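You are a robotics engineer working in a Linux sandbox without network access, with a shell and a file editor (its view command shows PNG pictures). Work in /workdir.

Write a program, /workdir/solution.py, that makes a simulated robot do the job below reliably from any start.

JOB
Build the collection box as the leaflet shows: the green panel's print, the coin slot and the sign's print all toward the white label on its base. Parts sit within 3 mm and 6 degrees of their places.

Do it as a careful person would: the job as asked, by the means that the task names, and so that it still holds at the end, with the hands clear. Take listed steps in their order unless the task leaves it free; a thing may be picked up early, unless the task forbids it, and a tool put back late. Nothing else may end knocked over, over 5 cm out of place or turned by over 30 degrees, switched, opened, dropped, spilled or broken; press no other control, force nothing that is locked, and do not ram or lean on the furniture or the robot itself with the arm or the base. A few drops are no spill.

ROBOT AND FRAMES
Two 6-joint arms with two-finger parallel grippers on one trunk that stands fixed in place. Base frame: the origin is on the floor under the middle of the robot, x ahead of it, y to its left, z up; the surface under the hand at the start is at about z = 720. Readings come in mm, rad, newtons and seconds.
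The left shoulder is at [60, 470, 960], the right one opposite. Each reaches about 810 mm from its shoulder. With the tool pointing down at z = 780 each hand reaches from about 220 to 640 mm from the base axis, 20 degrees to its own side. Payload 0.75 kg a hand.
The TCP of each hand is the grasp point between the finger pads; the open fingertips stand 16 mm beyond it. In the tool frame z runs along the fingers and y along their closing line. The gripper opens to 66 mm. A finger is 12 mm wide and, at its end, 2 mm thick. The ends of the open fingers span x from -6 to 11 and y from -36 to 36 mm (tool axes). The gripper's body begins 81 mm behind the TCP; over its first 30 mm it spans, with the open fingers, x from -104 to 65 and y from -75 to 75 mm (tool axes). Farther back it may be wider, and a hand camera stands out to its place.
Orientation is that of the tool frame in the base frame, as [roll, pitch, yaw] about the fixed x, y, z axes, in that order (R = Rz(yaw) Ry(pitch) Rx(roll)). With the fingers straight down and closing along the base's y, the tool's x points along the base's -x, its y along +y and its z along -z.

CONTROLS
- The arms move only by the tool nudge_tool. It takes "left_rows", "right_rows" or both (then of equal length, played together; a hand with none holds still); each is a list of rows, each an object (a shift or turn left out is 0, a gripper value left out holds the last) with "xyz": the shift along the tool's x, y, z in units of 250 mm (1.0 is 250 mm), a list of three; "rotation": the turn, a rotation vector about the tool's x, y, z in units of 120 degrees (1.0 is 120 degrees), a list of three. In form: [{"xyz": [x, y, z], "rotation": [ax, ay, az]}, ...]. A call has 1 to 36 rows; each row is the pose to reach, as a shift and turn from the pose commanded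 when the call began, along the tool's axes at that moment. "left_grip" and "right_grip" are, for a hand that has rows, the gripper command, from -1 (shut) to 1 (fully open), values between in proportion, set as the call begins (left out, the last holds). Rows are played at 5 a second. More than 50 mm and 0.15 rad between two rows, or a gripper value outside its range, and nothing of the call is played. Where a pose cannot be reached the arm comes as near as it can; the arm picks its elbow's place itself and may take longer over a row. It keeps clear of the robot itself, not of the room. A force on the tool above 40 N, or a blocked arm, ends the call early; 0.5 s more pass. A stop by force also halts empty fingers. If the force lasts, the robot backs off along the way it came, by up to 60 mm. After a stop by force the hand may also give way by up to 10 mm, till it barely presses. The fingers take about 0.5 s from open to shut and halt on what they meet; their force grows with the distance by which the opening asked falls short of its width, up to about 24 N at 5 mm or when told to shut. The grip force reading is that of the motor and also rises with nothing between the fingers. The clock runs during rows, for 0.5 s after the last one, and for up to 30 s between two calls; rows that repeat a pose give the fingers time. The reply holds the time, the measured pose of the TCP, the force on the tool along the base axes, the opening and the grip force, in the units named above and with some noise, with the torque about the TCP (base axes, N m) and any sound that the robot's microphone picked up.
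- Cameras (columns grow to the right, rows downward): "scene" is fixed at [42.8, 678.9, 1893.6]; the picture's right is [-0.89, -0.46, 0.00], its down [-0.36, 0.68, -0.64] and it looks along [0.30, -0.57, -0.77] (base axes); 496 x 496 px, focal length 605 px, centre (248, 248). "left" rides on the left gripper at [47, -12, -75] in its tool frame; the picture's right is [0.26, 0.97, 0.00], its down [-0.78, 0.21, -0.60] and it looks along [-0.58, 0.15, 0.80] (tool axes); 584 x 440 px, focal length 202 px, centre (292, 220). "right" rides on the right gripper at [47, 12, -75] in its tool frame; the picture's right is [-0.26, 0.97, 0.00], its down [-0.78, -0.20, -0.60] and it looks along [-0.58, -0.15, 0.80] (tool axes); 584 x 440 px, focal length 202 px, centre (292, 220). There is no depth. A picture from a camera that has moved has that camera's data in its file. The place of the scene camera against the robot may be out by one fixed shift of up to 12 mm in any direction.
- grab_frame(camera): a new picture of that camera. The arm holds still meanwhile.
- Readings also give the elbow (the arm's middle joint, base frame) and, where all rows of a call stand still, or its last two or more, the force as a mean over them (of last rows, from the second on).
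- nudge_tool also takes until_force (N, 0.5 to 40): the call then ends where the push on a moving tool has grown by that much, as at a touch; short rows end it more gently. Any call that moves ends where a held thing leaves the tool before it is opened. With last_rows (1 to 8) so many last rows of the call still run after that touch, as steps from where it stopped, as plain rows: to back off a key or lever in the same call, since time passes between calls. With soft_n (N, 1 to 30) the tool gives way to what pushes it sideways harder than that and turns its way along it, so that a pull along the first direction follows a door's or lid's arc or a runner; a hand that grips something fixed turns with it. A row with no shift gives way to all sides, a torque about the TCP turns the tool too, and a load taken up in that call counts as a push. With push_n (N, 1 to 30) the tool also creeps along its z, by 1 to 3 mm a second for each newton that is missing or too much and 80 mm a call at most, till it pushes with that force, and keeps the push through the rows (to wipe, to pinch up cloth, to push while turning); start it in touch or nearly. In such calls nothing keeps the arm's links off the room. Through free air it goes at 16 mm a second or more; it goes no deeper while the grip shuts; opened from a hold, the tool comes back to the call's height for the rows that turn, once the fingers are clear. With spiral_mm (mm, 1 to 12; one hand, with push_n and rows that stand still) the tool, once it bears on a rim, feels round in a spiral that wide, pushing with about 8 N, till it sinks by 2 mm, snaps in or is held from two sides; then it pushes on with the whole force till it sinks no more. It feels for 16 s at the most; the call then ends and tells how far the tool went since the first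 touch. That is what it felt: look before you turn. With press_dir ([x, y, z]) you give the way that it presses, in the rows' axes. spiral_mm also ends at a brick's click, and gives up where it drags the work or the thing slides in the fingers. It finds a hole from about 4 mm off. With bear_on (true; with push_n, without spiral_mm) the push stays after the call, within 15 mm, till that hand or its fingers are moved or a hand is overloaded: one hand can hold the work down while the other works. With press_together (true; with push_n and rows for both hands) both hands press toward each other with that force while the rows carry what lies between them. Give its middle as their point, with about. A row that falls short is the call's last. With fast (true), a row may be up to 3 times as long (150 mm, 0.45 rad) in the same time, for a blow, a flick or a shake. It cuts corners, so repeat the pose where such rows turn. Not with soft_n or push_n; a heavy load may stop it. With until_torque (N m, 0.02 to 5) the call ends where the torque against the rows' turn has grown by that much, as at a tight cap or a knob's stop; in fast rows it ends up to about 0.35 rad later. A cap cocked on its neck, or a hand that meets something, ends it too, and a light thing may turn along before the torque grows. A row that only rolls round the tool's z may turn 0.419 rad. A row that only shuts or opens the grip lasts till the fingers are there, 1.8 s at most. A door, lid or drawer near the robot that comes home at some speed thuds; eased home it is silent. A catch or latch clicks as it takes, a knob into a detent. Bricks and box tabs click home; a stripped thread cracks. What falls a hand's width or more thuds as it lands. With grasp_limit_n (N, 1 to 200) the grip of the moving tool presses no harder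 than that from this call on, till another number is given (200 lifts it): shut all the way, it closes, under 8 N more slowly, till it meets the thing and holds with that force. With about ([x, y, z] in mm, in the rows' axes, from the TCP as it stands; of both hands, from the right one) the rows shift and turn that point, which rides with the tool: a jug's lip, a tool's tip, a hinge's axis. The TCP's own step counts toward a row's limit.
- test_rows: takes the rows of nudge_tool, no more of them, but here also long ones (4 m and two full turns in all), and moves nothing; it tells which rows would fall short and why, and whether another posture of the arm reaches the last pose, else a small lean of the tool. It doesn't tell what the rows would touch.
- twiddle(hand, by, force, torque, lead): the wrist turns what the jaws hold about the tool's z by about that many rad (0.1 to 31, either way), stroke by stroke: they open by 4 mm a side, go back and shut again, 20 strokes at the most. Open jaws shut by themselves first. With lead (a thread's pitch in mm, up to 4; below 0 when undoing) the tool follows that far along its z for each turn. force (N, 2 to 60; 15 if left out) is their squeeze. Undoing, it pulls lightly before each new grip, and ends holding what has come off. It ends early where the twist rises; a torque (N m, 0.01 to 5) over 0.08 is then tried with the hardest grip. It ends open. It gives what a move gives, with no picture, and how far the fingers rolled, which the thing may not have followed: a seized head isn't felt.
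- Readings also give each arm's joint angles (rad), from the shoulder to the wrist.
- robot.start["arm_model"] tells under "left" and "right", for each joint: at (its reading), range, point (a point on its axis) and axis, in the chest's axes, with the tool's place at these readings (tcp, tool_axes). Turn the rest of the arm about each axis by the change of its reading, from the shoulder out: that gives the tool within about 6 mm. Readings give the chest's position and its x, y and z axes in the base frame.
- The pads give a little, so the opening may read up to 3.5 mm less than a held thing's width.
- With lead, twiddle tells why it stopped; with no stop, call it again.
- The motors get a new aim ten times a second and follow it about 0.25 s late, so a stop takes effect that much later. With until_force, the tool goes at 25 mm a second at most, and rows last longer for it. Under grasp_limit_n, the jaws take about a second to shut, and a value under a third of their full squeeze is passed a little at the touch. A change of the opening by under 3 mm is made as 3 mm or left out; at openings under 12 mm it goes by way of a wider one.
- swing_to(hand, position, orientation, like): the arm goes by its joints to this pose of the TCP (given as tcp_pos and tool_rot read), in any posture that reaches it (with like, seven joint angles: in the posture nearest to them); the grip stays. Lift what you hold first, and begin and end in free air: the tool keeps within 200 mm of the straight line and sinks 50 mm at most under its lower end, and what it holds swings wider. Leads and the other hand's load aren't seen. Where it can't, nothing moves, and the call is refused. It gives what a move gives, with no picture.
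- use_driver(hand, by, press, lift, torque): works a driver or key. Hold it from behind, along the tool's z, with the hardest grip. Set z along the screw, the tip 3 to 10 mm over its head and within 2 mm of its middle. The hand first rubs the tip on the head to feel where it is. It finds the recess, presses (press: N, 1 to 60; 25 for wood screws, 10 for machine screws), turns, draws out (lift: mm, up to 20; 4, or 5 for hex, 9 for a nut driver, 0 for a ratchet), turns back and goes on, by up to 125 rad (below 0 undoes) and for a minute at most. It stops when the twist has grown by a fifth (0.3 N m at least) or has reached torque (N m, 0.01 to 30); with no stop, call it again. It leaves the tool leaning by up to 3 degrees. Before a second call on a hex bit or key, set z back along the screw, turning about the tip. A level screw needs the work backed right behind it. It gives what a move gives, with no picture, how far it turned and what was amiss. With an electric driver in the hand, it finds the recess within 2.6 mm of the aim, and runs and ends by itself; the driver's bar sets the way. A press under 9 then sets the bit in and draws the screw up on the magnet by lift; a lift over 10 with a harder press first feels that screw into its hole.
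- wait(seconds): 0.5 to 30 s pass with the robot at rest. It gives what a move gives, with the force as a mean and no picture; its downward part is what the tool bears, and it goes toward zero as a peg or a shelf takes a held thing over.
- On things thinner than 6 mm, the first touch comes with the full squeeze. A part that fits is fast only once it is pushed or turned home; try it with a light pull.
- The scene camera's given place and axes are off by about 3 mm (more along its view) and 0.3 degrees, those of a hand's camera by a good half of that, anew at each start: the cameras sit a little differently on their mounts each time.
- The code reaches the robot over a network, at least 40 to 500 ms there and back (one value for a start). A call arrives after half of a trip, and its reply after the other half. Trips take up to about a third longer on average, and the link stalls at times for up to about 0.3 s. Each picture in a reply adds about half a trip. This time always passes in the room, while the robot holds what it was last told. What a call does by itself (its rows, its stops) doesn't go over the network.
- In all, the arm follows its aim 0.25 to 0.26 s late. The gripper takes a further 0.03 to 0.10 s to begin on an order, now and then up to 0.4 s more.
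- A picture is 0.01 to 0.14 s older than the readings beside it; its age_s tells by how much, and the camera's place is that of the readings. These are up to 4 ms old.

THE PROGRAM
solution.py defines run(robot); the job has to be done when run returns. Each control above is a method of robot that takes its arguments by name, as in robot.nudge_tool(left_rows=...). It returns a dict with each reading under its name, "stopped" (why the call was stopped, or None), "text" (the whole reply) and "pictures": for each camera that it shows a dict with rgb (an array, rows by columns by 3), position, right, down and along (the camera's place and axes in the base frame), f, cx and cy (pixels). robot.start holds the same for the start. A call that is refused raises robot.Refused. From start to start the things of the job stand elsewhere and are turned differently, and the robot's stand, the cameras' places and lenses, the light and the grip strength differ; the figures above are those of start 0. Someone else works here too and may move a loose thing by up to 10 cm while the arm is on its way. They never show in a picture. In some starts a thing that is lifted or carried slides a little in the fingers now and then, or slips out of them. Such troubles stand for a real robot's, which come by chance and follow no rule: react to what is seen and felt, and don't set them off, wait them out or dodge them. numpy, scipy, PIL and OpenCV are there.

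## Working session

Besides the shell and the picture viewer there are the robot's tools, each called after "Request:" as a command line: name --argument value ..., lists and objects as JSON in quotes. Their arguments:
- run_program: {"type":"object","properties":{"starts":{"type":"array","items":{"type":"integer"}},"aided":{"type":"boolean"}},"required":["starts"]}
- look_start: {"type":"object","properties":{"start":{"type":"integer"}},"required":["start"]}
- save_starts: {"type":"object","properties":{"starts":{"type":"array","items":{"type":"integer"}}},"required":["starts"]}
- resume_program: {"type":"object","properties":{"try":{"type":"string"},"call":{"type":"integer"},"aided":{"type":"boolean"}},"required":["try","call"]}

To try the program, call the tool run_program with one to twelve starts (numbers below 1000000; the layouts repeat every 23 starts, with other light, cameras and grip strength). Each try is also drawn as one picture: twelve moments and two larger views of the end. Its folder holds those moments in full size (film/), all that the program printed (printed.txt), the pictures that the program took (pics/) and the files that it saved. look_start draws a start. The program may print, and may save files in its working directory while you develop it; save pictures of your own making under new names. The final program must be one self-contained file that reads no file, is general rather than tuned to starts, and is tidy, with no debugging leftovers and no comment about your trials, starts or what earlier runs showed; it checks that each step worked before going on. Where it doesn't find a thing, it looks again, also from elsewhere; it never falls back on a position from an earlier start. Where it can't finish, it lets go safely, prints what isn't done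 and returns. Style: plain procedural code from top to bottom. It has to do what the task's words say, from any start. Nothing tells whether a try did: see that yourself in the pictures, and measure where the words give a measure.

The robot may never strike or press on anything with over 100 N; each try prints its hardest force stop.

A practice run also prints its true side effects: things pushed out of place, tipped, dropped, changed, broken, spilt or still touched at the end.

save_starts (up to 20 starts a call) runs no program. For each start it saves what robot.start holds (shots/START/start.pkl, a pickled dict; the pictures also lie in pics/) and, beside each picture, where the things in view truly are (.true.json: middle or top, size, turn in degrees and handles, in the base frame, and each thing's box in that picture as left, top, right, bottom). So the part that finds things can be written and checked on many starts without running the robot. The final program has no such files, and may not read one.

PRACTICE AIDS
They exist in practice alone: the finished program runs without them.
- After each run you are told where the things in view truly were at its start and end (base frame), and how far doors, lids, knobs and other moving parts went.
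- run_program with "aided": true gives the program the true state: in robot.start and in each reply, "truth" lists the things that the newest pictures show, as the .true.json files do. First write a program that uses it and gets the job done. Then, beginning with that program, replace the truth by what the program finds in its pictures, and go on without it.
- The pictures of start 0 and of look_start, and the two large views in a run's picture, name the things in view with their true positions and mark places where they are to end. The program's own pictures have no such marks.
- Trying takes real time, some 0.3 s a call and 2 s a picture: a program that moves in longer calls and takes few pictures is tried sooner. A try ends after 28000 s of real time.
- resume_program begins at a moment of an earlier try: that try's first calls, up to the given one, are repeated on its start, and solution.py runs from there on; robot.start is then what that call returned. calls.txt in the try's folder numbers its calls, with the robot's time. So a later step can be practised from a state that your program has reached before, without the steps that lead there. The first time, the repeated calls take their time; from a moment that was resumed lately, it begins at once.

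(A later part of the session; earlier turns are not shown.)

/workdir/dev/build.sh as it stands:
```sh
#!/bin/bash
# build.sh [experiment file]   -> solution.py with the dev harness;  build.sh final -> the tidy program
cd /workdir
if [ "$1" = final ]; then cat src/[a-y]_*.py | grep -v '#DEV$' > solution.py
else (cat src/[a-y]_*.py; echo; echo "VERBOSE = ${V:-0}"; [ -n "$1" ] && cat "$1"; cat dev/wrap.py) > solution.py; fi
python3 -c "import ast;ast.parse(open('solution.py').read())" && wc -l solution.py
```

```bash
cd /workdir && sed -n 420,560p src/d_job.py; cat src/c_motion.py; cat dev/x9.py; cat dev/wrap.py
```

```text
def holding_at(name, pose):
    """The tool's pose that has the held part at this pose."""
    return pose @ inv(world["pose"][name])


def splay(panel):
    """How far the tops of a panel's two posts are spread, as by an edge that has missed its groove."""
    tops = sorted((apply(inv(home(panel)) @ where(post), (0, 0, 116)) for post in POSTS), key=lambda top: abs(top[1]))
    return abs(tops[0][0] - tops[1][0]) - 96


def make_stroke(hand, name, lead, stroke):
    """Makes one stroke of the way in; tells whether the part has come deep enough, and not beside its seat."""
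    poses = [pressing(hand, holding_at(name, poised(name, lead, *step)), force) for force, *step in stroke]
    _, inset, height, *tilt = stroke[-1]
    if height < -50:    # this far down, a panel is hidden, but its grooves guide it and it slides home when let go
        move(hand, poses, 5, touching=True)
        return True
    move(hand, poses, 2, touching=True)
    if not watch(hand, name, ROCKED):
        return False
    note("   stroke", stroke[-1], corners(name, lead))  #DEV
    if height < -20 and splay(name) > 4.2:
        note("!splay %.1f" % splay(name))  #DEV
        return False
    underside = np.c_[oblong(*kind_of(name)["half"]), np.zeros(4)]
    miss = (apply(where(name), underside) - apply(poised(name, lead, inset, height, *tilt), underside)) @ home(name)[:3, :3]
    return miss[:, 2].max() < 2 + (height / 20) ** 2 and (height > -10 or abs(miss[:, 1]).max() < 4.3)


def insert(hand, name):
    """One try at bringing the held part home."""
    kind = kind_of(name)
    lead = np.sign(apply(inv(home(name)), shoulder(hand))[:2])
    inset = kind["way"][0][0][1]
    move(hand, [holding_at(name, poised(name, lead, inset, clear_height() - home(name)[2, 3] - kind["depth"], 1))])
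    if not watch(hand, name, UPRIGHT):
        return False
    settle(hand, holding_at(name, poised(name, lead, inset, 9, 1)), 1.5, 10)
    if not watch(hand, name, UPRIGHT):
        return False
    settle(hand, holding_at(name, poised(name, lead, inset, 3, 1)), 0.9, 3)
    note("hover", lead, corners(name, lead))  #DEV
    for stroke in kind["way"]:
        before = world["pose"][name]
        if not make_stroke(hand, name, lead, stroke):
            # A part that has swung on the rim of its seat starts afresh; otherwise the stroke is made once more.
            on_rim = norm(turn_of(inv(before) @ world["pose"][name])) > 3
            if on_rim or not holds(hand, name) or not make_stroke(hand, name, lead, stroke):
                return False
    with_frame("base")
    move(hand, [holding_at(name, home(name))], 3, touching=True)    # takes the push off the box
    return True


def is_home(hand, name):
    """Whether both cameras show the part in its place."""
    seat, place = world["seat"][name]
    assume(name, seat, place, [0.7, 0.7, 2, 2 if name == "sign" else 1, 1, 1.5])
    views, box = look_at_box(hand, ROCKED)
    share = fit(views, [name, *box])[name] if views else 0
    miss = deviation(name)
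    note("left", share, miss)  #DEV
    limit = 3 if name in PANELS else 1.8    # the posts hide much of a panel
    if share < 0.6 or max(norm(miss[:2]), miss[2] / 2) > limit or name in PANELS and splay(name) > 2.7:
        note("!nothome")  #DEV
        return False
    assume(name, seat, place, SEATED)
    return True


def let_go(hand, name):
    """Opens the fingers; a part that is not over its seat has slipped, and is looked for where it came from."""
    place = where(name)
    if norm(place[:2, 3] - home(name)[:2, 3]) < 25:
        hand_over(name, world["seat"][name][0], SEATED)
        set_fingers(hand, gap(hand) + 3.5)    # it comes to rest between the fingers
    else:
        note("!lost", gap(hand))  #DEV
        world["fallen"].append(name)
        assume(name, *STOCK.get(name, (None, level(*place[:2, 3], TABLE, yaw_of(place)), NUDGED)))
    draw_back(hand, name)


def set_down(hand):
    """Puts the held part down on the freest spot of the table; flat parts are laid on their side."""
    name = held_by(hand)
    others = corners_of([other for other in known_things() if other != name])
    places = spots(range(400, 520, 20), range(-220, 140, 20) if hand == "right" else range(0, 380, 20), TABLE + 2)
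    place = max(places, key=lambda place: norm(others[:, :2] - place[:2]).min())
    pose = level(*place, yaw_of(where(name)))
    if kind_of(name)["thick"] < 10:
        pose = pose @ frame(turn=(-50 * np.sign(apply(inv(pose), shoulder(hand))[1]), 0, 0))
    tool = holding_at(name, pose)
    rise(hand)
    move(hand, [raised(tool, clear_height() - TABLE)])
    move(hand, [raised(tool, TABLE + 18 - apply(tool, PINCH)[2])], 6, until_force=12)
    hand_over(name, None, NUDGED)
    move(hand, [where(hand)], opening=66)


def install(hand, name):
    """Takes a part and brings it home, going back to the step that is needed whenever one fails."""
    for attempt in range(21):
        if world["missing"]:
            break
        rise(hand)
        if not stand_by(other_hand(hand), attempt // 3 % 3 * 18):
            continue
        if not held_by(hand):
            take(hand, name)
        elif holds(hand, name) and insert(hand, name) or not holds(hand, name):
            let_go(hand, name)
            if holder_of(name) == "base" and is_home(hand, name):
                return True
    return False


def run(robot):
    begin(robot)
    parts, done = [*POSTS, *PANELS, "lid", "sign"], world["done"]
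    try:
        if survey("left", ["base", "lid", "sign block"]) and survey("right", ["post block", "panel block"]) and draw_base_near():
            plan_seats()
            for name in parts:
                if name == "lid":
                    park("left")
                if not install("left" if name in ("lid", "sign") else "right", name):
                    break
                done.append(name)
        for hand in HANDS:
            if held_by(hand):
                set_down(hand)
            park(hand)
    except robot.Refused as reason:
        print("The robot refused a move:", reason)
    if world["missing"]:
        print("Not found: " + ", ".join(world["missing"]))
    print("The collection box is built." if done == parts else "Not done: " + ", ".join(parts[len(done):]))


# ---------------------------------------------------------------- moving

def rest_offset(hand, joints):
    """How far each joint's aim lies from the joint when friction holds it neither way."""
    return SAG * tool_rates(*forward(hand, joints))[2] + world["drift"][hand]


def take_up_aim(hand):
    """Takes it that the arm is aimed at the place where it rests."""
    world["goal"][hand] = read_joints(hand)
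    world["aim"][hand] = read_joints(hand) + rest_offset(hand, read_joints(hand))


def play(hand, aims, opening=None, **options):
    """Sends joint aims as rows; gives why the arm stopped early, if it did."""
    if opening is not None:
        options[hand + "_grip"] = opening / 33 - 1
    while aims:
        back, rows = inv(forward(hand, world["aim"][hand])[0]), []
        while aims and len(rows) < 36 and (not rows or norm(rows[-1]["rotation"]) < 1.3):
            world["aim"][hand] = aims.pop(0)
            step = back @ forward(hand, world["aim"][hand])[0]
            rows.append({"xyz": (step[:3, 3] / 250).tolist(), "rotation": (turn_of(step) / 120).tolist()})
        before = read_joints(hand)
        world["reply"] = world["robot"].nudge_tool(**{hand + "_rows": rows}, **options)
        loosen(hand, 0.02 + 0.15 * np.sqrt(norm(read_joints(hand) - before)) * np.ones(6))
        if world["reply"]["stopped"]:
            take_up_aim(hand)
            return world["reply"]["stopped"]
    return None


def move(hand, poses, pace=30, touching=False, **options):
    """Takes the tool along straight lines through the poses, at most pace mm a row.

    Each joint is aimed beyond its goal by its sag and its friction.  In free air the way starts
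    where the arm is, and the miss at its end is learnt; in touch it goes on from the last goal.
    """
    offset = world["offset"][hand]
    joints = (world["goal"][hand] if touching else read_joints(hand)) + offset
    lead = world["aim"][hand] - (joints - offset) - rest_offset(hand, joints - offset)
    aims = []
    for pose in poses:
        first, start = joints, forward(hand, joints)[0]
        far = norm(turn_of(inv(start) @ pose)) > 20 or norm(pose[:3, 3] - start[:3, 3]) > 150
        last = solve(hand, pose, None if far else first)[0]
        rows = int(np.ceil(1.3 * max(norm(pose[:3, 3] - start[:3, 3]) / pace, abs(last - first).max() / min(0.11, pace / 100), 0.1)))
        for share in np.arange(1, rows + 1) / rows:
            share -= 0.3 * np.sin(2 * np.pi * share) / (2 * np.pi)
            guess = first + (last - first) * share
            waypoint = forward(hand, guess)[0]
            waypoint[:3, 3] = start[:3, 3] + (pose[:3, 3] - start[:3, 3]) * share
            previous, joints = joints, solve(hand, waypoint, guess)[0]
            lead = np.clip(lead + 4 * (joints - previous), -PLAY, PLAY)
            aims.append(joints - offset + rest_offset(hand, joints - offset) + lead)
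    world["goal"][hand] = joints - offset
    stopped = play(hand, in_short_steps(hand, aims + aims[-1:]), **options)
    if not touching:
        drift = np.clip(world["drift"][hand] + 0.6 * (world["goal"][hand] - read_joints(hand)), -0.04, 0.04)
        world["drift"][hand], world["aim"][hand] = 0.8 * drift, world["aim"][hand] - 0.2 * drift
    return stopped


def in_short_steps(hand, aims):
    """Puts more aims in between wherever a row would be too long."""
    steps = [world["aim"][hand]]
    while aims:
        step = inv(forward(hand, steps[-1])[0]) @ forward(hand, aims[0])[0]
        if norm(step[:3, 3]) > 45 or norm(turn_of(step)) > 8:
            aims = [(steps[-1] + aims[0]) / 2] + aims
        else:
            steps, aims = steps + aims[:1], aims[1:]
    return steps[1:]


def settle(hand, pose, within=1.0, pace=30, opening=None):
    """Moves to a pose in free air and corrects the miss."""
    for _ in range(4):
        stopped = move(hand, [pose], pace, opening=opening)
        miss = inv(pose) @ where(hand)
        if stopped or max(norm(miss[:3, 3]), 1.5 * norm(turn_of(miss))) < within:
            return stopped
        pace, opening = 4, None
    return None


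def pressing(hand, pose, force):
    """Where to send the tool so that it stays at the pose while it presses down with a force."""
    rates = tool_rates(*forward(hand, read_joints(hand)))
    give = rates @ (GIVE * rates[2] * -force)
    return frame(pose[:3, 3] + give[:3], give[3:] / DEG) @ frame(-pose[:3, 3]) @ pose


def set_fingers(hand, opening):
    play(hand, [world["aim"][hand]] * 5, opening)


def grip_pose(point, face, lean):
    """The tool's pose for a pinch at a point: turned about the upright, then leant about its closing line."""
    return frame(point, (0, 0, face)) @ frame(turn=(0, lean, 0)) @ DOWN @ frame(-PINCH)


def run(robot):
    resume(robot, "032_start262", 419)
    world.update(fallen=[], missing=[], reply=robot.start)
    take_up_aim("left")
    let_go("left", "lid")
    if not install("left", "lid"): return
    world["done"].append("lid")
    for k in range(5):
        if not install("left", "sign"): return


# ======================= development harness (not part of the final program)
import pickle, time, traceback
np.set_printoptions(precision=2, suppress=True, linewidth=220)
LOG = []; CALLS = [0]; TR = []
def state():
    s = {k: (v.copy() if hasattr(v, 'copy') else v) for k, v in world.items() if k not in ('robot', 'reply')}
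    s['cov'] = s['cov'].astype(np.float32)
    s['reply'] = {k: v for k, v in world['reply'].items() if k not in ('pictures', 'text', 'arm_model', 'truth')}
    return s
def note(*a):
    TR.append('%3d %5.0f ' % (CALLS[0], world['reply']['clock']) + ' '.join(('%.2f' % x if isinstance(x, float) else str(x)) for x in a))
def six(T): return np.r_[T[:3, 3], turn_of(T)]
def corners(name, lead):
    k = kind_of(name); c = np.r_[lead * k['half'], 0]; P = inv(home(name)) @ where(name)
    a = (apply(P, c) - c) * np.r_[-lead, 1] - (0, 0, k['depth']); c2 = c * (-1, 1, 1); b = (apply(P, c2) - c2) * np.r_[-lead, 1] - (0, 0, k['depth'])
    return 'A%s B%s turn%s base%s' % (a.round(1), b.round(1), turn_of(P).round(1), six(where('base'))[[0, 1, 5]].round(1))
class Proxy:
    def __init__(s, r): s.r = r; s.start = r.start; s.Refused = r.Refused
    def __getattr__(s, n):
        f = getattr(s.r, n)
        def g(**k):
            r = f(**k); CALLS[0] += 1
            if n == 'grab_frame':
                p = r['pictures'][k['camera']]
                LOG.append(dict(call=CALLS[0], hand=k['camera'], before=state(), pic={a: b for a, b in p.items() if a != 'rgb'}, truth=r.get('truth'), fits=[]))
            else:
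                snd = [l for l in r['text'].split('\n') if any(w in l.lower() for w in ('sound', 'hear', 'click', 'thud'))]
                if r.get('stopped') or snd: note('REPLY', n, r.get('stopped'), snd)
            return r
        return g
_fit, _move, _detect, _run = fit, move, detect, run
QUIET = [0]
def fit(views, names, *a):
    view = views[0]; b = {n: inv(where(view['camera'])) @ where(n) for n in names}
    r = _fit(views, names, *a)
    if not QUIET[0]:
        note('fit', ''.join(v['hand'][0] for v in views), '%.2f' % r['all'], ' '.join('%s=%.2f(%.1f)' % (n.replace('post ', 'p'), r[n], norm(apply(inv(where(view['camera'])) @ where(n), (0, 0, 20)) - apply(b[n], (0, 0, 20)))) for n in names))
        for e in LOG[-len(views):]: e['fits'].append(list(names)); e['fitted'] = state()
    return r
def detect(view, name, *a):
    QUIET[0] += 1; r = _detect(view, name, *a); QUIET[0] -= 1
    note('detect', name, r, six(where(name)) if r else ''); return r
_agreement = agreement
def agreement(view, name):
    r = _agreement(view, name)
    if not QUIET[0]: TR[-1] += ' col %.2f/%.1f' % r
    return r
MOVES = []
def move(hand, poses, *a, **k):
    q0 = read_joints(hand); r = _move(hand, poses, *a, **k)
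    m = where(hand) @ inv(poses[-1]); e = np.r_[where(hand)[:3, 3] - poses[-1][:3, 3], turn_of(m)]
    MOVES.append((CALLS[0], hand, q0, read_joints(hand), world['goal'][hand], world['aim'][hand], e, k.get('touching', False)))
    if VERBOSE: note('  move', hand[0], e.round(1), np.round(world['reply'][hand + '_wrist_force']))
    return r
_measure_held = measure_held
def measure_held(views, name, others):
    b = world['pose'][name]; r = _measure_held(views, name, others)
    for e in LOG[-len(views):]: e['fitted'] = state()
    d = world['pose'][name] @ inv(b); s = apply(d, PINCH) - PINCH
    if norm(s) > 2.5 or norm(turn_of(d)) > 5: note('!slid %.0f/%.0f' % (norm(s), norm(turn_of(d))), s, turn_of(d))
    return r
def checkpoint(tag):
    pickle.dump(state(), open('ck_%s.pkl' % tag, 'wb')); note('CHECKPOINT', tag, 'call', CALLS[0])
def resume(robot, run, call):
    e = [e for e in pickle.load(open('/workdir/runs/%s/log.pkl' % run, 'rb'))[0] if e['call'] == call][0]
    world.clear(); world.update(e.get('fitted', e['before'])); world['cov'] = world['cov'].astype(float); world['robot'] = robot; CALLS[0] = call
def run(robot):
    t0 = time.process_time()
    try:
        _run(Proxy(robot))
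    except Exception:
        TR.append(traceback.format_exc()); print(traceback.format_exc()[-600:])
    finally:
        note('END cpu', time.process_time() - t0, {h: (world['offset'][h] / DEG).round(1) for h in HANDS})
        pickle.dump((LOG, MOVES, state()), open('log.pkl', 'wb')); open('trace.txt', 'w').write('\n'.join(TR) + '\n')
```

```bash
cd /workdir && cat src/a_core.py
```

```text
"""Builds the collection box: four posts, four panels, the lid and the sign on the base.

The hand cameras find each part by its colours and then fit its edges.  One Kalman filter
holds the poses of the parts together with the errors of the arms and the camera mounts.
Every part goes in corner first: it is set down tilted, slid against the sides of its seat,
stood upright and pressed home.  Lengths are in mm, and turns of frames in degrees.
"""
import cv2
import numpy as np
from scipy.spatial import ConvexHull, cKDTree

TABLE = 720.0
DEG = np.pi / 180
HANDS = ("left", "right")
JOINTS = [0, 1, 3, 4, 5, 6]                      # the joints that move, of the seven that are read
PLAY = np.array([4, 11, 7, 2, 2.5, 4.5]) / 1000  # rad by which friction lets each joint trail its aim
GIVE = np.array([7, 5, 5.4, 15, 12, 45]) / 1e6   # rad by which each joint gives way per N mm
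SAG = 4.2e-5                                     # rad that a joint sinks per mm of lever arm
DOWN = np.diag([-1.0, 1, -1, 1])                 # the tool with its fingers straight down
PINCH = np.array([3.5, 0, 16])                   # where the fingertips meet, in the tool frame

POSTS = ["post 1", "post 2", "post 3", "post 4"]
PANELS = ["back panel", "first pane", "second pane", "front panel"]
NODES = [*HANDS, "left camera", "right camera", "base", "post block", "panel block", "sign block",
         *POSTS, *PANELS, "lid", "sign"]

world = {}    # all that is known during a run; see begin()
chance = np.random.default_rng(0)


# ---------------------------------------------------------------- frames

def frame(shift=(0, 0, 0), turn=(0, 0, 0)):
    """The 4x4 pose of a shift and a rotation vector."""
    pose = np.eye(4)
    pose[:3, :3] = cv2.Rodrigues(np.array(turn, float) * DEG)[0]
    pose[:3, 3] = shift
    return pose


def level(x, y, z, yaw=0):
    return frame((x, y, z), (0, 0, yaw))


def inv(pose):
    return np.linalg.inv(pose)


def apply(pose, points):
    return np.asarray(points, float) @ pose[:3, :3].T + pose[:3, 3]


def turn_of(pose):
    return cv2.Rodrigues(pose[:3, :3].copy())[0].ravel() / DEG


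def yaw_of(pose):
    return np.arctan2(pose[1, 0], pose[0, 0]) / DEG


def tilt_of(pose):
    return np.arccos(np.clip(pose[2, 2], -1, 1)) / DEG


def skew(v):
    return np.array([[0, -v[2], v[1]], [v[2], 0, -v[0]], [-v[1], v[0], 0]])


def norm(v):
    return np.linalg.norm(v, axis=-1)


def between(a, b, share):
    """The pose at a share of the straight way from a to b."""
    step = inv(a) @ b
    return a @ frame(step[:3, 3] * share, turn_of(step) * share)


def raised(pose, height):
    return frame((0, 0, height)) @ pose


# ---------------------------------------------------------------- shapes
# A part's frame lies in the middle of its underside; its front faces its own -y.

def ring(outline, z, trim=1.0):
    """The edges of a level outline, a little short of its corners."""
    a = np.c_[outline, np.full(len(outline), z)]
    b = np.roll(a, -1, axis=0)
    step = (b - a) / norm(b - a)[:, None] * trim
    return list(np.stack([a + step, b - step], axis=1))


def oblong(half_x, half_y, x=0, y=0):
    return np.array([(-1, -1), (1, -1), (1, 1), (-1, 1)]) * (half_x, half_y) + (x, y)


def uprights(corners, z0, z1):
    return [[(x, y, z0 + 1), (x, y, z1 - 1)] for x, y in corners]


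def box_edges(outline, z0, z1, trim=1.0):
    return ring(outline, z0, trim) + ring(outline, z1, trim) + uprights(outline, z0, z1)


def solid(points, grow=-0.15):
    """The planes that bound the hull of the points."""
    return np.unique(ConvexHull(points).equations.round(5), axis=0) - (0, 0, 0, grow)


def block(outline, z0, z1, grow=-0.15):
    return solid([(x, y, z) for x, y in outline for z in (z0, z1)], grow)


def spots(xs, ys, z):
    return np.array([(x, y, z) for x in xs for y in ys], float)


def fringe(half_x, half_y, z):
    return np.vstack([spots(np.linspace(-half_x, half_x, 7), (-half_y, half_y), z),
                      spots((-half_x, half_x), np.linspace(-half_y, half_y, 7)[1:-1], z)])


def make_shapes():
    """For each kind of thing: its sharp edges, the solids that block the view, and its colours."""
    sockets = oblong(48, 48)
    sides = np.vstack([spots((-20, 0, 20), (66,), 24), spots((-66, 66), (-20, 0, 20), 24)])
    base = dict(
        edges=ring(oblong(72, 72), 24, 7)[1:] + [[(x, -72, 24), (2 * x, -72, 24)] for x in (-32.5, 32.5)]
        + ring(oblong(72, 72), 4, 7) + ring(oblong(30, 6.3, 0, -66.3), 24.5, 2)[1:]
        + [edge for x, y in sockets for edge in ring(oblong(10.35, 10.35, x, y), 24, 1.5)],
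        solids=[block(oblong(72, 72), 4, 24)],
        colours=[("wood", np.vstack([sides, spots((-25, 0, 25), (-45, 0, 45), 24), spots((-66, 66), (-66, 66), 24)])),
                 ("table", spots((-20, -10, 0, 10, 20), (-66,), 24)), ("table", fringe(84, 84, 16)),
                 ("hole", np.c_[sockets, np.full(4, 24)])])
    lid = dict(
        edges=ring(oblong(68, 68), 16.5, 7) + ring(oblong(68, 68), 0, 7)
        + ring(oblong(27.9, 10.9, 0, 3.8), 37, 2) + ring(oblong(18.7, 2.7, 0, 3.8), 37, 0.7)
        + ring(oblong(22.6, 3.5, 0, -29.6), 16.5, 1.5),
        solids=[block(oblong(68, 68), 0, 16.5), block(oblong(27.9, 10.9, 0, 3.8), 16.5, 37)],
        colours=[("wood", fringe(60, 60, 16)), ("wood", spots((-48, 48), (-48, 48), 16)), ("table", fringe(80, 80, 10)),
                 ("hole", spots((-16, -8, 0, 8, 16), (-29.6,), 16)), ("hole", spots((-12, -6, 0, 6, 12), (3.8,), 37))])
    grooved = np.array([(-10, -10), (10, -10), (10, -4.5), (5, -4.5), (5, -0.5), (10, -0.5), (10, 10),
                        (-0.5, 10), (-0.5, 5), (-4.5, 5), (-4.5, 10), (-10, 10)])
    post = dict(
        edges=ring(grooved, 116, 0.9) + ring(oblong(10, 10), 0) + uprights(grooved[[0, 1, 2, 5, 6, 7, 10, 11]], 0, 116),
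        solids=[block(oblong(10, 10), 0, 116)], colours=[("post", spots((-3, 3), (-3, 3), 116))])
    panel = dict(edges=box_edges(oblong(42.5, 1.5), 0, 98), solids=[block(oblong(42.5, 1.5), 0, 98)], colours=[])
    green = [("green", spots((-37, -33, 33, 37), (0,), 50)), ("green", spots((-36, -12, 12, 36), (0,), 90))]
    angle = np.linspace(-2.65, 2.65, 25)
    egg = np.c_[40.5 * np.sin(angle) * (1 - 0.14 * np.cos(angle)), 58 + 44 * np.cos(angle)]
    faces = [np.insert(egg, 1, y, axis=1) for y in (-2, 2)]
    sign = dict(
        edges=[edge for face in faces for edge in np.stack([face[:-1], face[1:]], axis=1)] + box_edges(oblong(18, 2), 0, 13)[:4]
        + uprights(oblong(18, 2), 0, 13),
        solids=[solid(np.vstack(faces)), block(oblong(18, 2), 0, 16)],
        colours=[("yellow", spots((-32, -24, 24, 32), (0,), 60))])
    post_block = dict(
        edges=box_edges(oblong(120, 25), 0, 26), solids=[block(oblong(120, 25), 0, 26)],
        colours=[("dark", spots(np.linspace(-112, 112, 9), (-17, 17), 26)), ("table", fringe(134, 39, 16))])
    panel_block = dict(
        edges=box_edges(oblong(120, 65), 0, 20), solids=[block(oblong(120, 65), 0, 20)],
        colours=[("dark", np.vstack([fringe(112, 57, 20), spots((0,), (-30, 0, 30), 20)])), ("table", fringe(134, 79, 12))])
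    sign_block = dict(
        edges=box_edges(oblong(40, 25), 0, 18), solids=[block(oblong(40, 25), 0, 18)],
        colours=[("shade", spots((-33, -11, 11, 33), (-17, 17), 18)), ("table", fringe(52, 37, 12))])
    shapes = {"base": base, "lid": lid, "sign": sign, "post block": post_block, "panel block": panel_block,
              "sign block": sign_block, **dict.fromkeys(POSTS, post), **dict.fromkeys(PANELS, panel),
              "front panel": dict(panel, colours=green)}
    return {name: dict(shape, edges=np.array(shape["edges"], float)) for name, shape in shapes.items()}


def make_finger():
    """The solids of the finger on the tool's +y side, from its inner face, with a margin."""
    wedge = [(8, 0, 16), (8, 2.4, 16), (-1.2, 0, 16), (-1.2, 2.4, 16),
             (17.7, 20.9, -30), (17.7, 4.5, -30), (-24, 6, -48), (-24, 28, -48)]
    barrel = [(11 + 13.5 * np.cos(a), y, -48.5 + 13.5 * np.sin(a)) for a in np.arange(-60, 91, 30) * DEG for y in (7.5, 29.5)]
    return [solid(wedge, 1.8), solid(barrel, 1.8), block(oblong(21, 10.5, -3, 18), -81, -48, 1.8)]


SHAPES = make_shapes()
FINGER = make_finger()
GRIPPER = block(oblong(89, 79, -20), -200, -72)    # the body above the fingers, with a margin

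# Where each part stands in its holder, and how loosely.
STOCK = {name: ("post block", level(x, 0, 6), [0.4, 0.4, 0.2, 0.4, 0.4, 0.7]) for name, x in zip(POSTS, (-90, -30, 30, 90))}
STOCK.update({name: ("panel block", level(x, y, 6), [0.6, 0.6, 0.2, 2.2, 0.1, 0.4])
              for name, (x, y) in zip(PANELS, [(-62, 44), (62, -44), (62, 44), (-62, -44)])})
NOWHERE = level(0, 0, -9999)    # the pose of a thing that has not been found
STOCK["sign"] = ("sign block", level(0, 0, 5), [0.6, 0.6, 0.2, 4, 0.3, 0.7])


# ---------------------------------------------------------------- the arms

def forward(hand, joints):
    """The tool's pose at these joint angles, and the twist of each joint."""
    model = world["model"][hand]
    pose, twists = world["chest"], []
    for angle, j in zip(joints, JOINTS):
        axis, point = np.array(model["axis"][j]) / norm(model["axis"][j]), np.array(model["point"][j])
        direction = pose[:3, :3] @ axis
        twists.append(np.r_[skew(apply(pose, point)) @ direction, direction])
        step = frame(turn=axis * (angle - model["at"][j]) / DEG)
        step[:3, 3] = point - step[:3, :3] @ point
        pose = pose @ step
    return pose @ world["tool"][hand], np.array(twists).T


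def tool_rates(pose, twists):
    """How the TCP shifts and the tool turns with each joint."""
    return np.vstack([twists[:3] - skew(pose[:3, 3]) @ twists[3:], twists[3:]])


def solve(hand, pose, joints=None):
    """The joint angles for a tool pose, next to the given ones, and by how many mm they miss it."""
    fresh = joints is None
    if fresh:
        x, y = pose[:2, 3] - 200 * pose[:2, 2] - apply(world["chest"], world["model"][hand]["point"][0])[:2]
        joints = np.array([np.arctan2(y, x), 0.4, 1.3, 0, 1.3, 0])
        joints[5] = turn_of(inv(forward(hand, joints)[0]) @ pose)[2] * DEG
    scale = np.array([1, 1, 1, 200, 200, 200])
    for _ in range(30):
        now, twists = forward(hand, joints)
        error = np.r_[pose[:3, 3] - now[:3, 3], turn_of(pose @ inv(now)) * DEG] * scale
        if norm(error) < 0.02:
            break
        rates = tool_rates(now, twists) * scale[:, None]
        step = np.linalg.solve(rates.T @ rates + 4 * np.eye(6), rates.T @ error)
        if joints[2] <= 0.3 and step[2] < 0:    # at full stretch
            rates[:, 2] = 0
            step = np.linalg.solve(rates.T @ rates + 4 * np.eye(6), rates.T @ error)
        joints = joints + step / max(1, abs(step).max() / 0.4)
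        joints[2] = max(joints[2], 0.3)
    if fresh:
        joints[5] = (joints[5] + np.pi) % (2 * np.pi) - np.pi
    return joints, norm(error)


def room(hand, pose):
    """How far, in rad, the arm stays from its limits, full stretch and a straight wrist at this pose."""
    joints, miss = solve(hand, pose)
    low, high = np.array(world["model"][hand]["range"])[JOINTS].T
    return min((joints - low).min(), (high - joints).min(), joints[2] - 0.35, joints[4] - 0.3) - miss / 50


def read_joints(hand):
    return np.array(world["reply"][hand + "_joint angles"])[JOINTS]


def gap(hand):
    return world["reply"][hand + "_finger_gap"]


def hand_solids(pose, opening):
    """The poses and solids of the two fingers and, last, of the gripper's body."""
    fingers = [(pose @ np.diag([1, side, 1, 1]) @ frame((0, opening / 2, 0)), FINGER) for side in (-1, 1)]
    return fingers + [(pose, [GRIPPER])]


# ---------------------------------------------------------------- the filter
# Every node has six unknown errors.  An arm's are the offsets of its joint readings;
# those of a camera or a thing are a small shift and turn against the node that carries it.

def slot(name):
    return slice(6 * NODES.index(name), 6 * NODES.index(name) + 6)


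def where(name):
    if name in HANDS:
        return forward(name, read_joints(name) + world["offset"][name])[0]
    if name is None:
        return np.eye(4)
    return where(world["parent"][name]) @ world["pose"][name]


def twists_of(name):
    """How the node moves with each of the filter's errors."""
    twists = np.zeros((6, 6 * len(NODES)))
    while name is not None and name not in HANDS:
        pose = where(name)
        axes = pose[:3, :3]
        twists[:, slot(name)] = np.block([[axes, skew(pose[:3, 3]) @ axes * DEG], [0 * axes, axes * DEG]])
        name = world["parent"][name]
    if name is not None:
        twists[:, slot(name)] = forward(name, read_joints(name) + world["offset"][name])[1] * DEG
    return twists


def loosen(name, spread, about=np.eye(4)):
    """Adds doubt about a node: shifts and turns along and about the axes of a frame in it."""
    axes = about[:3, :3]
    root = np.block([[axes, skew(about[:3, 3]) @ axes * DEG], [0 * axes, axes]]) * spread
    world["cov"][slot(name), slot(name)] += root @ root.T


def assume(name, parent, pose, spread):
    """Starts a node afresh, at a pose against its parent."""
    world["parent"][name], world["pose"][name] = parent, pose
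    world["cov"][slot(name)] = 0
    world["cov"][:, slot(name)] = 0
    loosen(name, spread)


def hand_over(name, parent, spread):
    """From now on the thing rides with another node."""
    assume(name, parent, inv(where(parent)) @ where(name), spread)


def correct(errors):
    for hand in HANDS:
        world["offset"][hand] = world["offset"][hand] + errors[slot(hand)] * DEG
    for name, pose in world["pose"].items():
        world["pose"][name] = pose @ frame(*errors[slot(name)].reshape(2, 3))


def remember():
    return {key: world[key].copy() for key in ("offset", "pose", "parent", "cov")}


def restore(memory):
    world.update({key: value.copy() for key, value in memory.items()})


def keep_best(tried):
    """Of (score, memory) pairs, restores the best and gives its score."""
    score, memory = max(tried, key=lambda entry: entry[0])
    restore(memory)
    return score


def camera_pose(picture):
    pose = frame(picture["position"])
    pose[:3, :3] = np.array([picture["right"], picture["down"], picture["along"]]).T
    return frame(pose[:3, 3], turn_of(pose))


def begin(robot):
    start = robot.start
    chest = frame(start["chest position"])
    chest[:3, :3] = np.array(start["chest axes"]).T
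    world.clear()
    world.update(robot=robot, reply=start, model=start["arm_model"], chest=chest, tool={}, white={},
                 aim={}, goal={}, drift={}, offset={}, pose={}, parent={}, cov=np.zeros((6 * len(NODES),) * 2),
                 done=[], fallen=[], missing=[])
    for hand in HANDS:
        tool = frame(start["arm_model"][hand]["tcp"])
        tool[:3, :3] = np.array(start["arm_model"][hand]["tool_axes"]).T
        world["tool"][hand] = frame(tool[:3, 3], turn_of(tool))
        world["offset"][hand], world["drift"][hand] = np.zeros(6), np.zeros(6)
        take_up_aim(hand)
        loosen(hand, [1, 1.2, 1.5, 2, 2.5, 2.5])
        mount = inv(where(hand)) @ camera_pose(start["pictures"][hand])
        assume(hand + " camera", hand, mount, [1.3, 1.3, 1.3, 0.25, 0.25, 0.25])
    for name in SHAPES:
        assume(name, *STOCK.get(name, (None, NOWHERE, np.zeros(6))))
```

```bash
cd /workdir && cat src/b_vision.py; ls runs | tail -15
```

```text
# ---------------------------------------------------------------- seeing

# Colours against the table's: brightness, warmth and greenness, as logarithms.
COLOURS = {"table": ((-0.1, 0, 0), (0.3, 0.12, 0.08)),
           "wood": ((-0.8, 0.9, 0.03), (0.35, 0.25, 0.1)),
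           "post": ((-0.35, 0.65, 0.08), (0.3, 0.22, 0.1)),
           "dark": ((-1.45, 0.55, 0), (0.4, 0.3, 0.1)),
           "shade": ((-1.8, 0.9, 0), (0.55, 0.4, 0.12)),
           "hole": ((-2.8, 0.9, 0), (0.65, 0.9, 0.5)),
           "green": ((-2.0, -0.1, 0.95), (0.5, 0.4, 0.25)),
           "yellow": ((-0.85, 1.75, 0.55), (0.5, 0.5, 0.2))}


def snap(hand):
    picture = world["robot"].grab_frame(camera=hand)["pictures"][hand]
    view = dict(hand=hand, camera=hand + " camera", f=picture["f"], centre=np.array([picture["cx"], picture["cy"]]) - 0.5,
                image=cv2.GaussianBlur(picture["rgb"].astype(np.float32), (0, 0), 0.6))
    if hand not in world["white"]:
        points = spots(range(280, 640, 10), range(-500, 450, 10), TABLE)
        colours = pixels_at(view, project(view, points[in_view(view, points, [])]))
        colours = colours[colours.sum(1) > np.percentile(colours.sum(1), 50)]
        world["white"][hand] = np.median(colours, axis=0)
    view["image"] *= 200 / world["white"][hand]
    return view


def project(view, points):
    local = apply(inv(where(view["camera"])), points)
    return local[..., :2] / np.maximum(local[..., 2:], 1e-3) * view["f"] + view["centre"]


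def pixels_at(view, pixels):
    grid = pixels.reshape(len(pixels), -1, 2).astype(np.float32)
    colours = cv2.remap(view["image"], grid[..., 0], grid[..., 1], cv2.INTER_CUBIC, borderMode=cv2.BORDER_REPLICATE)
    return colours.reshape(*pixels.shape[:-1], 3)


def likeness(colours, kind):
    """From 0 to 1, how much the colours look like this material."""
    red, green, blue = np.moveaxis(np.log((np.maximum(colours, 0) + 6) / 206), -1, 0)
    tone = np.stack([(red + green + blue) / 3, red - blue, green - (red + blue) / 2], axis=-1)
    return 1 / (1 + (norm((tone - COLOURS[kind][0]) / COLOURS[kind][1]) / 2) ** 6)


def depth_to(eye, points, pose, solids):
    """At what share of the way to each point the line of sight first meets one of the solids."""
    back = inv(pose)
    origin, depth = apply(back, eye), np.full(len(points), np.inf)
    rays = apply(back, points) - origin
    for planes in solids:
        rates = rays @ planes[:, :3].T + 1e-9
        meets = -(planes[:, :3] @ origin + planes[:, 3]) / rates
        enter, leave = np.where(rates < 0, meets, 0).max(1), np.where(rates > 0, meets, np.inf).min(1)
        depth = np.where(enter < leave, np.minimum(depth, enter), depth)
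    return depth


def in_view(view, points, things, slack=0):
    """Which points lie in the picture, and at most slack mm behind a gripper or one of the things."""
    camera, pixels = where(view["camera"]), project(view, points)
    seen = ((pixels > 4) & (pixels < 2 * view["centre"] - 4)).all(1) & (apply(inv(camera), points)[:, 2] > 20)
    screens = [(where(name), SHAPES[name]["solids"]) for name in things]
    for hand in HANDS:
        screens += hand_solids(where(hand), gap(hand))[:2 if hand == view["hand"] else 3]
    for pose, solids in screens:
        seen[seen] = depth_to(camera[:3, 3], points[seen], pose, solids) > 1 - slack / norm(points[seen] - camera[:3, 3])
    return seen


def known_things():
    return [name for name in SHAPES if where(name)[2, 3] > 0]


def riders(name):
    return [other for other in SHAPES if world["parent"][other] == name]


def colour_spots(name):
    """Where which colour shows on the thing, and on which of the parts that stand in it and fill its holes."""
    own = [(kind, points, None) for kind, points in SHAPES[name]["colours"] if kind != "hole" or not riders(name)]
    return own + [(kind, apply(world["pose"][part], points), part) for part in riders(name) for kind, points in SHAPES[part]["colours"]]


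def pixel_rates(view, name, points, directions):
    """How far each point of a thing moves in the picture, along its direction, with each error."""
    camera = where(view["camera"])
    local = apply(inv(camera), points)
    slope = np.c_[directions, -(directions * local[:, :2]).sum(1) / local[:, 2]] * view["f"] / local[:, 2:]
    slope = slope @ camera[:3, :3].T
    return np.c_[slope, np.cross(points, slope)] @ (twists_of(name) - twists_of(view["camera"]))


def breadth(view, points):
    """How many pixels broad an edge shows at these points; close to the lens its rounding tells."""
    return np.hypot(1, 0.4 * view["f"] / norm(points - where(view["camera"])[:3, 3]))


def edge_samples(view, name):
    """Points along the thing's visible edges: pixels, normals, rates, the number on the same edge, and how broad it shows."""
    camera, pose = where(view["camera"]), where(name)
    edges = apply(pose, SHAPES[name]["edges"])
    counts = np.ceil(norm(edges[:, 1] - edges[:, 0]) * view["f"] / norm(edges.mean(1) - camera[:3, 3]) / 2).astype(int)
    index = np.repeat(np.arange(len(edges)), counts)
    along = (edges[:, 1] - edges[:, 0])[index]
    points = edges[index, 0] + along * np.concatenate([(np.arange(n) + 0.5) / n for n in counts])[:, None]
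    pixels = project(view, points)
    tangents = project(view, points + along / counts[index, None]) - pixels
    stride = np.ceil(3.5 * breadth(view, points) / (norm(tangents) + 1e-6)).astype(int)
    keep = in_view(view, points, known_things()) & (np.arange(len(index)) % stride == 0) & (norm(tangents) > 0.3)
    index, points, pixels, tangents = index[keep], points[keep], pixels[keep], tangents[keep]
    normals = tangents[:, ::-1] * (-1, 1) / norm(tangents)[:, None]
    # Of edges that run too close together to be told apart, only those on the outline are used.
    sight = [apply(camera, np.c_[(pixels + side * normals - view["centre"]) / view["f"], np.ones(len(pixels))]) for side in (-0.4, 0.4)]
    inner = np.isfinite([depth_to(camera[:3, 3], ends, pose, SHAPES[name]["solids"]) for ends in sight]).all(0)
    a, b = cKDTree(pixels).query_pairs(4, output_type="ndarray").T
    close = (index[a] != index[b]) & (abs((normals[a] * normals[b]).sum(1)) > 0.95)
    close &= abs(((pixels[a] - pixels[b]) * normals[a]).sum(1)) < 2.5
    keep = ~(inner & np.isin(np.arange(len(index)), np.r_[a[close], b[close]]))
    index, points, pixels, normals = index[keep], points[keep], pixels[keep], normals[keep]
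    return pixels, normals, pixel_rates(view, name, points, normals), np.bincount(index, minlength=1)[index], breadth(view, points)


def edge_peaks(view, pixels, normals, reach):
    """The places and strengths (0 to 1) of the clearest changes of colour along each normal."""
    steps = np.arange(-reach - 1.5, reach + 1.6, 0.5)
    line = pixels[:, None] + steps[:, None] * normals[:, None]
    profile = np.mean([pixels_at(view, line + k * normals[:, None, ::-1] * (-1, 1)) for k in (-1.5, 0, 1.5)], axis=0)
    change = norm(profile[:, 4:] - profile[:, :-4]) * np.sqrt(150 / (profile[:, 2:-2].mean(2).clip(0) + 30))
    before, here, after = change[:, :-2], change[:, 1:-1], change[:, 2:]
    places = steps[3:-3] + 0.25 * (before - after) / np.minimum(before - 2 * here + after, -1e-6)
    strengths = np.where((here >= before) & (here > after), here ** 2 / (here ** 2 + 28 ** 2), 0)
    best = np.argsort(-strengths, axis=1)[:, :3 + reach // 4]
    return np.take_along_axis(places, best, 1), np.take_along_axis(strengths, best, 1)


def align(rates, places, strengths, weights, starts, widths):
    """From each start, draws the model's edges onto the peaks; gives the best end and its matches."""
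    size = rates.shape[1]
    for width in widths:
        fits = strengths * np.exp(-0.5 * np.square((places - (starts @ rates.T)[..., None]) / width))
        match, target = fits.max(2), places[np.arange(len(places)), fits.argmax(2)]
        pull = (match * weights / max(1, width / 1.5) ** 2)[..., None] * rates
        information = rates.T @ pull + np.eye(size)
        scores = 0.3 * match @ weights - 0.5 * np.square(starts).sum(1)
        starts = np.linalg.solve(information, (target[:, None] @ pull).transpose(0, 2, 1))[..., 0]
    best = scores.argmax()
    return starts[best], information[best], match[best]


def fit(views, names):
    """Updates the filter from the edges of these things; gives the share of each one's edges that matched."""
    values, vectors = np.linalg.eigh(world["cov"])
    root = vectors[:, values > 1e-9] * np.sqrt(values[values > 1e-9])
    state = np.zeros(root.shape[1])
    for limit, tries in ((36, 48), (8, 24), (4, 1)):
        samples = [(view, name, *edge_samples(view, name)) for view in views for name in names]
        samples = [sample for sample in samples if len(sample[2])]
        if sum(len(sample[2]) for sample in samples) < 10:
            return dict.fromkeys([*names, "all"], 0.0)
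        rates, counts, broad = (np.concatenate([sample[k] for sample in samples]) for k in (4, 5, 6))
        reach = int(np.clip(3 * np.percentile(norm(rates @ root), 90) + 2, 4, limit))
        places, strengths = map(np.concatenate, zip(*[edge_peaks(sample[0], *sample[2:4], reach) for sample in samples]))
        rates, places = rates @ root / broad[:, None], places / broad[:, None]
        sizes, modes = np.linalg.eigh(rates.T @ rates)
        modes = modes.T[sizes > min(0.0025, sizes[-1] / 2)]
        rates, now = rates @ modes.T, modes @ state
        scatter = chance.normal(size=(tries, len(now))) * np.linspace(0, 1.3, tries)[:, None]
        scatter *= np.minimum(1, reach / 2 / (abs(scatter @ rates.T * broad).max(1, keepdims=True) + 1e-6))
        widths = np.r_[np.geomspace(max(1, reach / 5 / broad.mean()), 0.8, 8), 0.8, 0.8]
        weights = 20 / (3 + counts)    # a long edge counts little more than a short one
        found, information, match = align(rates, places + (rates @ now)[:, None], strengths, weights, now + scatter, widths)
        correct(root @ (modes.T @ found - state))
        state = modes.T @ found
    root = root @ modes.T
    world["cov"] = world["cov"] - root @ (np.eye(len(found)) - np.linalg.inv(information)) @ root.T
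    owners = np.concatenate([[sample[1]] * len(sample[2]) for sample in samples])
    parts = {"all": weights, **{name: weights * (owners == name) for name in names}}
    return {name: part @ (match > 0.25) / (part.sum() + 10) for name, part in parts.items()}


def search(view, name, middle, reach):
    """The level poses near a place at which the thing's colours suit the picture best, best first."""
    cell, margin = 4, 40
    size = int(2 * reach / cell)
    axis = (np.arange(size + 2 * margin) - size / 2 - margin) * cell
    groups = []
    for kind, points, _ in colour_spots(name):
        plane = spots(middle[0] + axis, middle[1] + axis, TABLE + points[0, 2])
        suits = likeness(pixels_at(view, project(view, plane).reshape(len(axis), -1, 2)), kind)
        suits[~in_view(view, plane, []).reshape(suits.shape)] = 0.2
        groups.append((cv2.blur(suits, (2, 2)).astype(np.float32), points))
    yaws = np.arange(-180, 180, 4)
    scores = np.zeros((len(yaws), size, size), np.float32)
    for score, yaw in zip(scores, yaws):
        for suits, points in groups:
            cells = np.round(apply(level(0, 0, 0, yaw), points)[:, :2] / cell + 0.5).astype(int) + margin
            score += np.log(0.1 + sum(suits[i:i + size, j:j + size] for i, j in cells) / len(cells)) / len(groups)
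    poses = []
    for _ in range(8):
        k, i, j = np.unravel_index(scores.argmax(), scores.shape)
        poses.append((np.exp(scores[k, i, j]), level(middle[0] + axis[i + margin], middle[1] + axis[j + margin], TABLE, yaws[k])))
        scores[np.arange(k - 6, k + 7) % len(yaws), max(0, i - 6):i + 7, max(0, j - 6):j + 7] = -9
    return poses


def allow_leaning(name):
    """A thing that has fallen may lean on another."""
    if name in world["fallen"]:
        loosen(name, [0, 0, 6, 5, 5, 0])


def place_seen(view, name, pose):
    """Starts a thing afresh on the table, known only by where it shows in the picture."""
    assume(name, None, pose, [60, 60, 0.2, 0.05, 0.05, 3])
    allow_leaning(name)
    rates = pixel_rates(view, name, apply(pose, [(0, 0, 20)] * 2), np.eye(2))
    gain = world["cov"] @ rates.T
    world["cov"] = world["cov"] - gain @ np.linalg.solve(rates @ gain + 16 * np.eye(2), gain.T)


def agreement(view, name):
    """How well the thing's colours show where it is thought to be, and how much of it is in view."""
    shares, cover = [], 1.0
    for kind, points, part in colour_spots(name):
        points = apply(where(name), points)
        cover = min(cover, in_view(view, points, []).mean())
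        seen = in_view(view, points, [other for other in known_things() if other != part], 6)
        if seen.sum() > 1:
            shares.append(0.05 + 0.95 * likeness(pixels_at(view, project(view, points[seen])), kind).mean())
    return np.prod(shares) ** (1 / len(shares)) if shares else 0.0, cover


def detect(view, name, middle, reach, need):
    """Tries the likeliest poses of a thing in the picture, and keeps the best if it is as good as needed."""
    memory, tried = remember(), []
    for suits, pose in search(view, name, middle, reach):
        place_seen(view, name, pose)
        share = fit([view], [name, *riders(name)])["all"]
        colours, cover = agreement(view, name)
        tried.append((colours * share * min(1, 0.4 + cover), cover, remember()))
        restore(memory)
    quality, cover, state = max(tried, key=lambda entry: entry[0])
    if quality > need and cover > 0.45:
        restore(state)
        return True
    return False


def confirm(view, name, *others):
    """Fits a thing where it is thought to be; undoes that if the picture does not bear it out.

    After a poor fit the arm's errors are doubted, since edges may have locked on to their neighbours.
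    """
    memory, tried = remember(), []
    for doubt in (0, 0.7, 2):
        loosen(view["hand"], doubt * np.ones(6))
        share = fit([view], [name, *others])["all"]
        tried.append((share - 0.02 * doubt, remember()))
        restore(memory)
        if share > 0.88:
            break
    share = keep_best(tried)
    if share > 0.68 or share > 0.58 and agreement(view, name)[0] > 0.75:
        return True
    restore(memory)
    return False
029_start257
030_start221
031_start242
032_start221
032_start255
032_start256
032_start258
032_start259
032_start260
032_start262
032_start264
032_start266
032_start268
032_start271
032_start273
```

```bash
cd /workdir && cp -r src dev/src_ctx8 && dev/build.sh dev/x9.py
```

```text
1374 solution.py
```

Request:
resume_program --try "032_start262" --call 419 --aided true

```text
start 262: the program ran to its end; ended at 1131 s after 373 calls; force stops 0; side effects: none; picture: runs/033_start262/film.png
truly, at the start (base frame, mm): collection box base middle [506.0, -67.0, 732.0], turned -120.0 degrees; grooved post middle [408.0, -222.0, 784.0], turned 84.0 degrees; grooved post middle [402.0, -282.0, 784.0], turned 174.0 degrees; grooved post middle [397.0, -342.0, 784.0], turned 84.0 degrees; grooved post middle [391.0, -401.0, 784.0], turned -6.0 degrees; front panel middle [496.0, -335.0, 775.0], turned -90.0 degrees; side pane middle [496.0, -459.0, 775.0], turned -90.0 degrees; back panel middle [586.0, -335.0, 775.0], turned -90.0 degrees; side pane middle [582.0, -459.0, 775.0], turned -90.0 degrees; slotted lid middle [395.0, 119.0, 738.0], turned -91.0 degrees; egg-shaped sign middle [422.0, 307.0, 776.0], turned -116.0 degrees; post block middle [399.0, -312.0, 733.0], turned -96.0 degrees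; panel block middle [539.0, -397.0, 730.0], turned -90.0 degrees; cross arm middle [540.0, -600.0, 771.0], turned 0.0 degrees
truly, at the end (base frame, mm): collection box base middle [361.0, -65.0, 732.0], turned -101.0 degrees; grooved post middle [305.0, -103.0, 786.0], turned -11.0 degrees; grooved post middle [400.0, -121.0, 786.0], turned 79.0 degrees; grooved post middle [322.0, -9.0, 786.0], turned -101.0 degrees; grooved post middle [417.0, -26.0, 786.0], turned 170.0 degrees; front panel middle [311.0, -56.0, 793.0], turned -101.0 degrees; side pane middle [370.0, -15.0, 793.0], turned -10.0 degrees; back panel middle [411.0, -74.0, 793.0], turned -100.0 degrees; side pane middle [351.0, -114.0, 793.0], turned -11.0 degrees; slotted lid middle [360.0, -64.0, 853.0], turned -100.0 degrees; egg-shaped sign middle [365.0, -65.0, 909.0], turned -100.0 degrees; post block middle [399.0, -311.0, 733.0], turned -96.0 degrees; panel block middle [534.0, -397.0, 730.0], turned -91.0 degrees; sign block middle [423.0, 305.0, 729.0], turned -116.0 degrees
```

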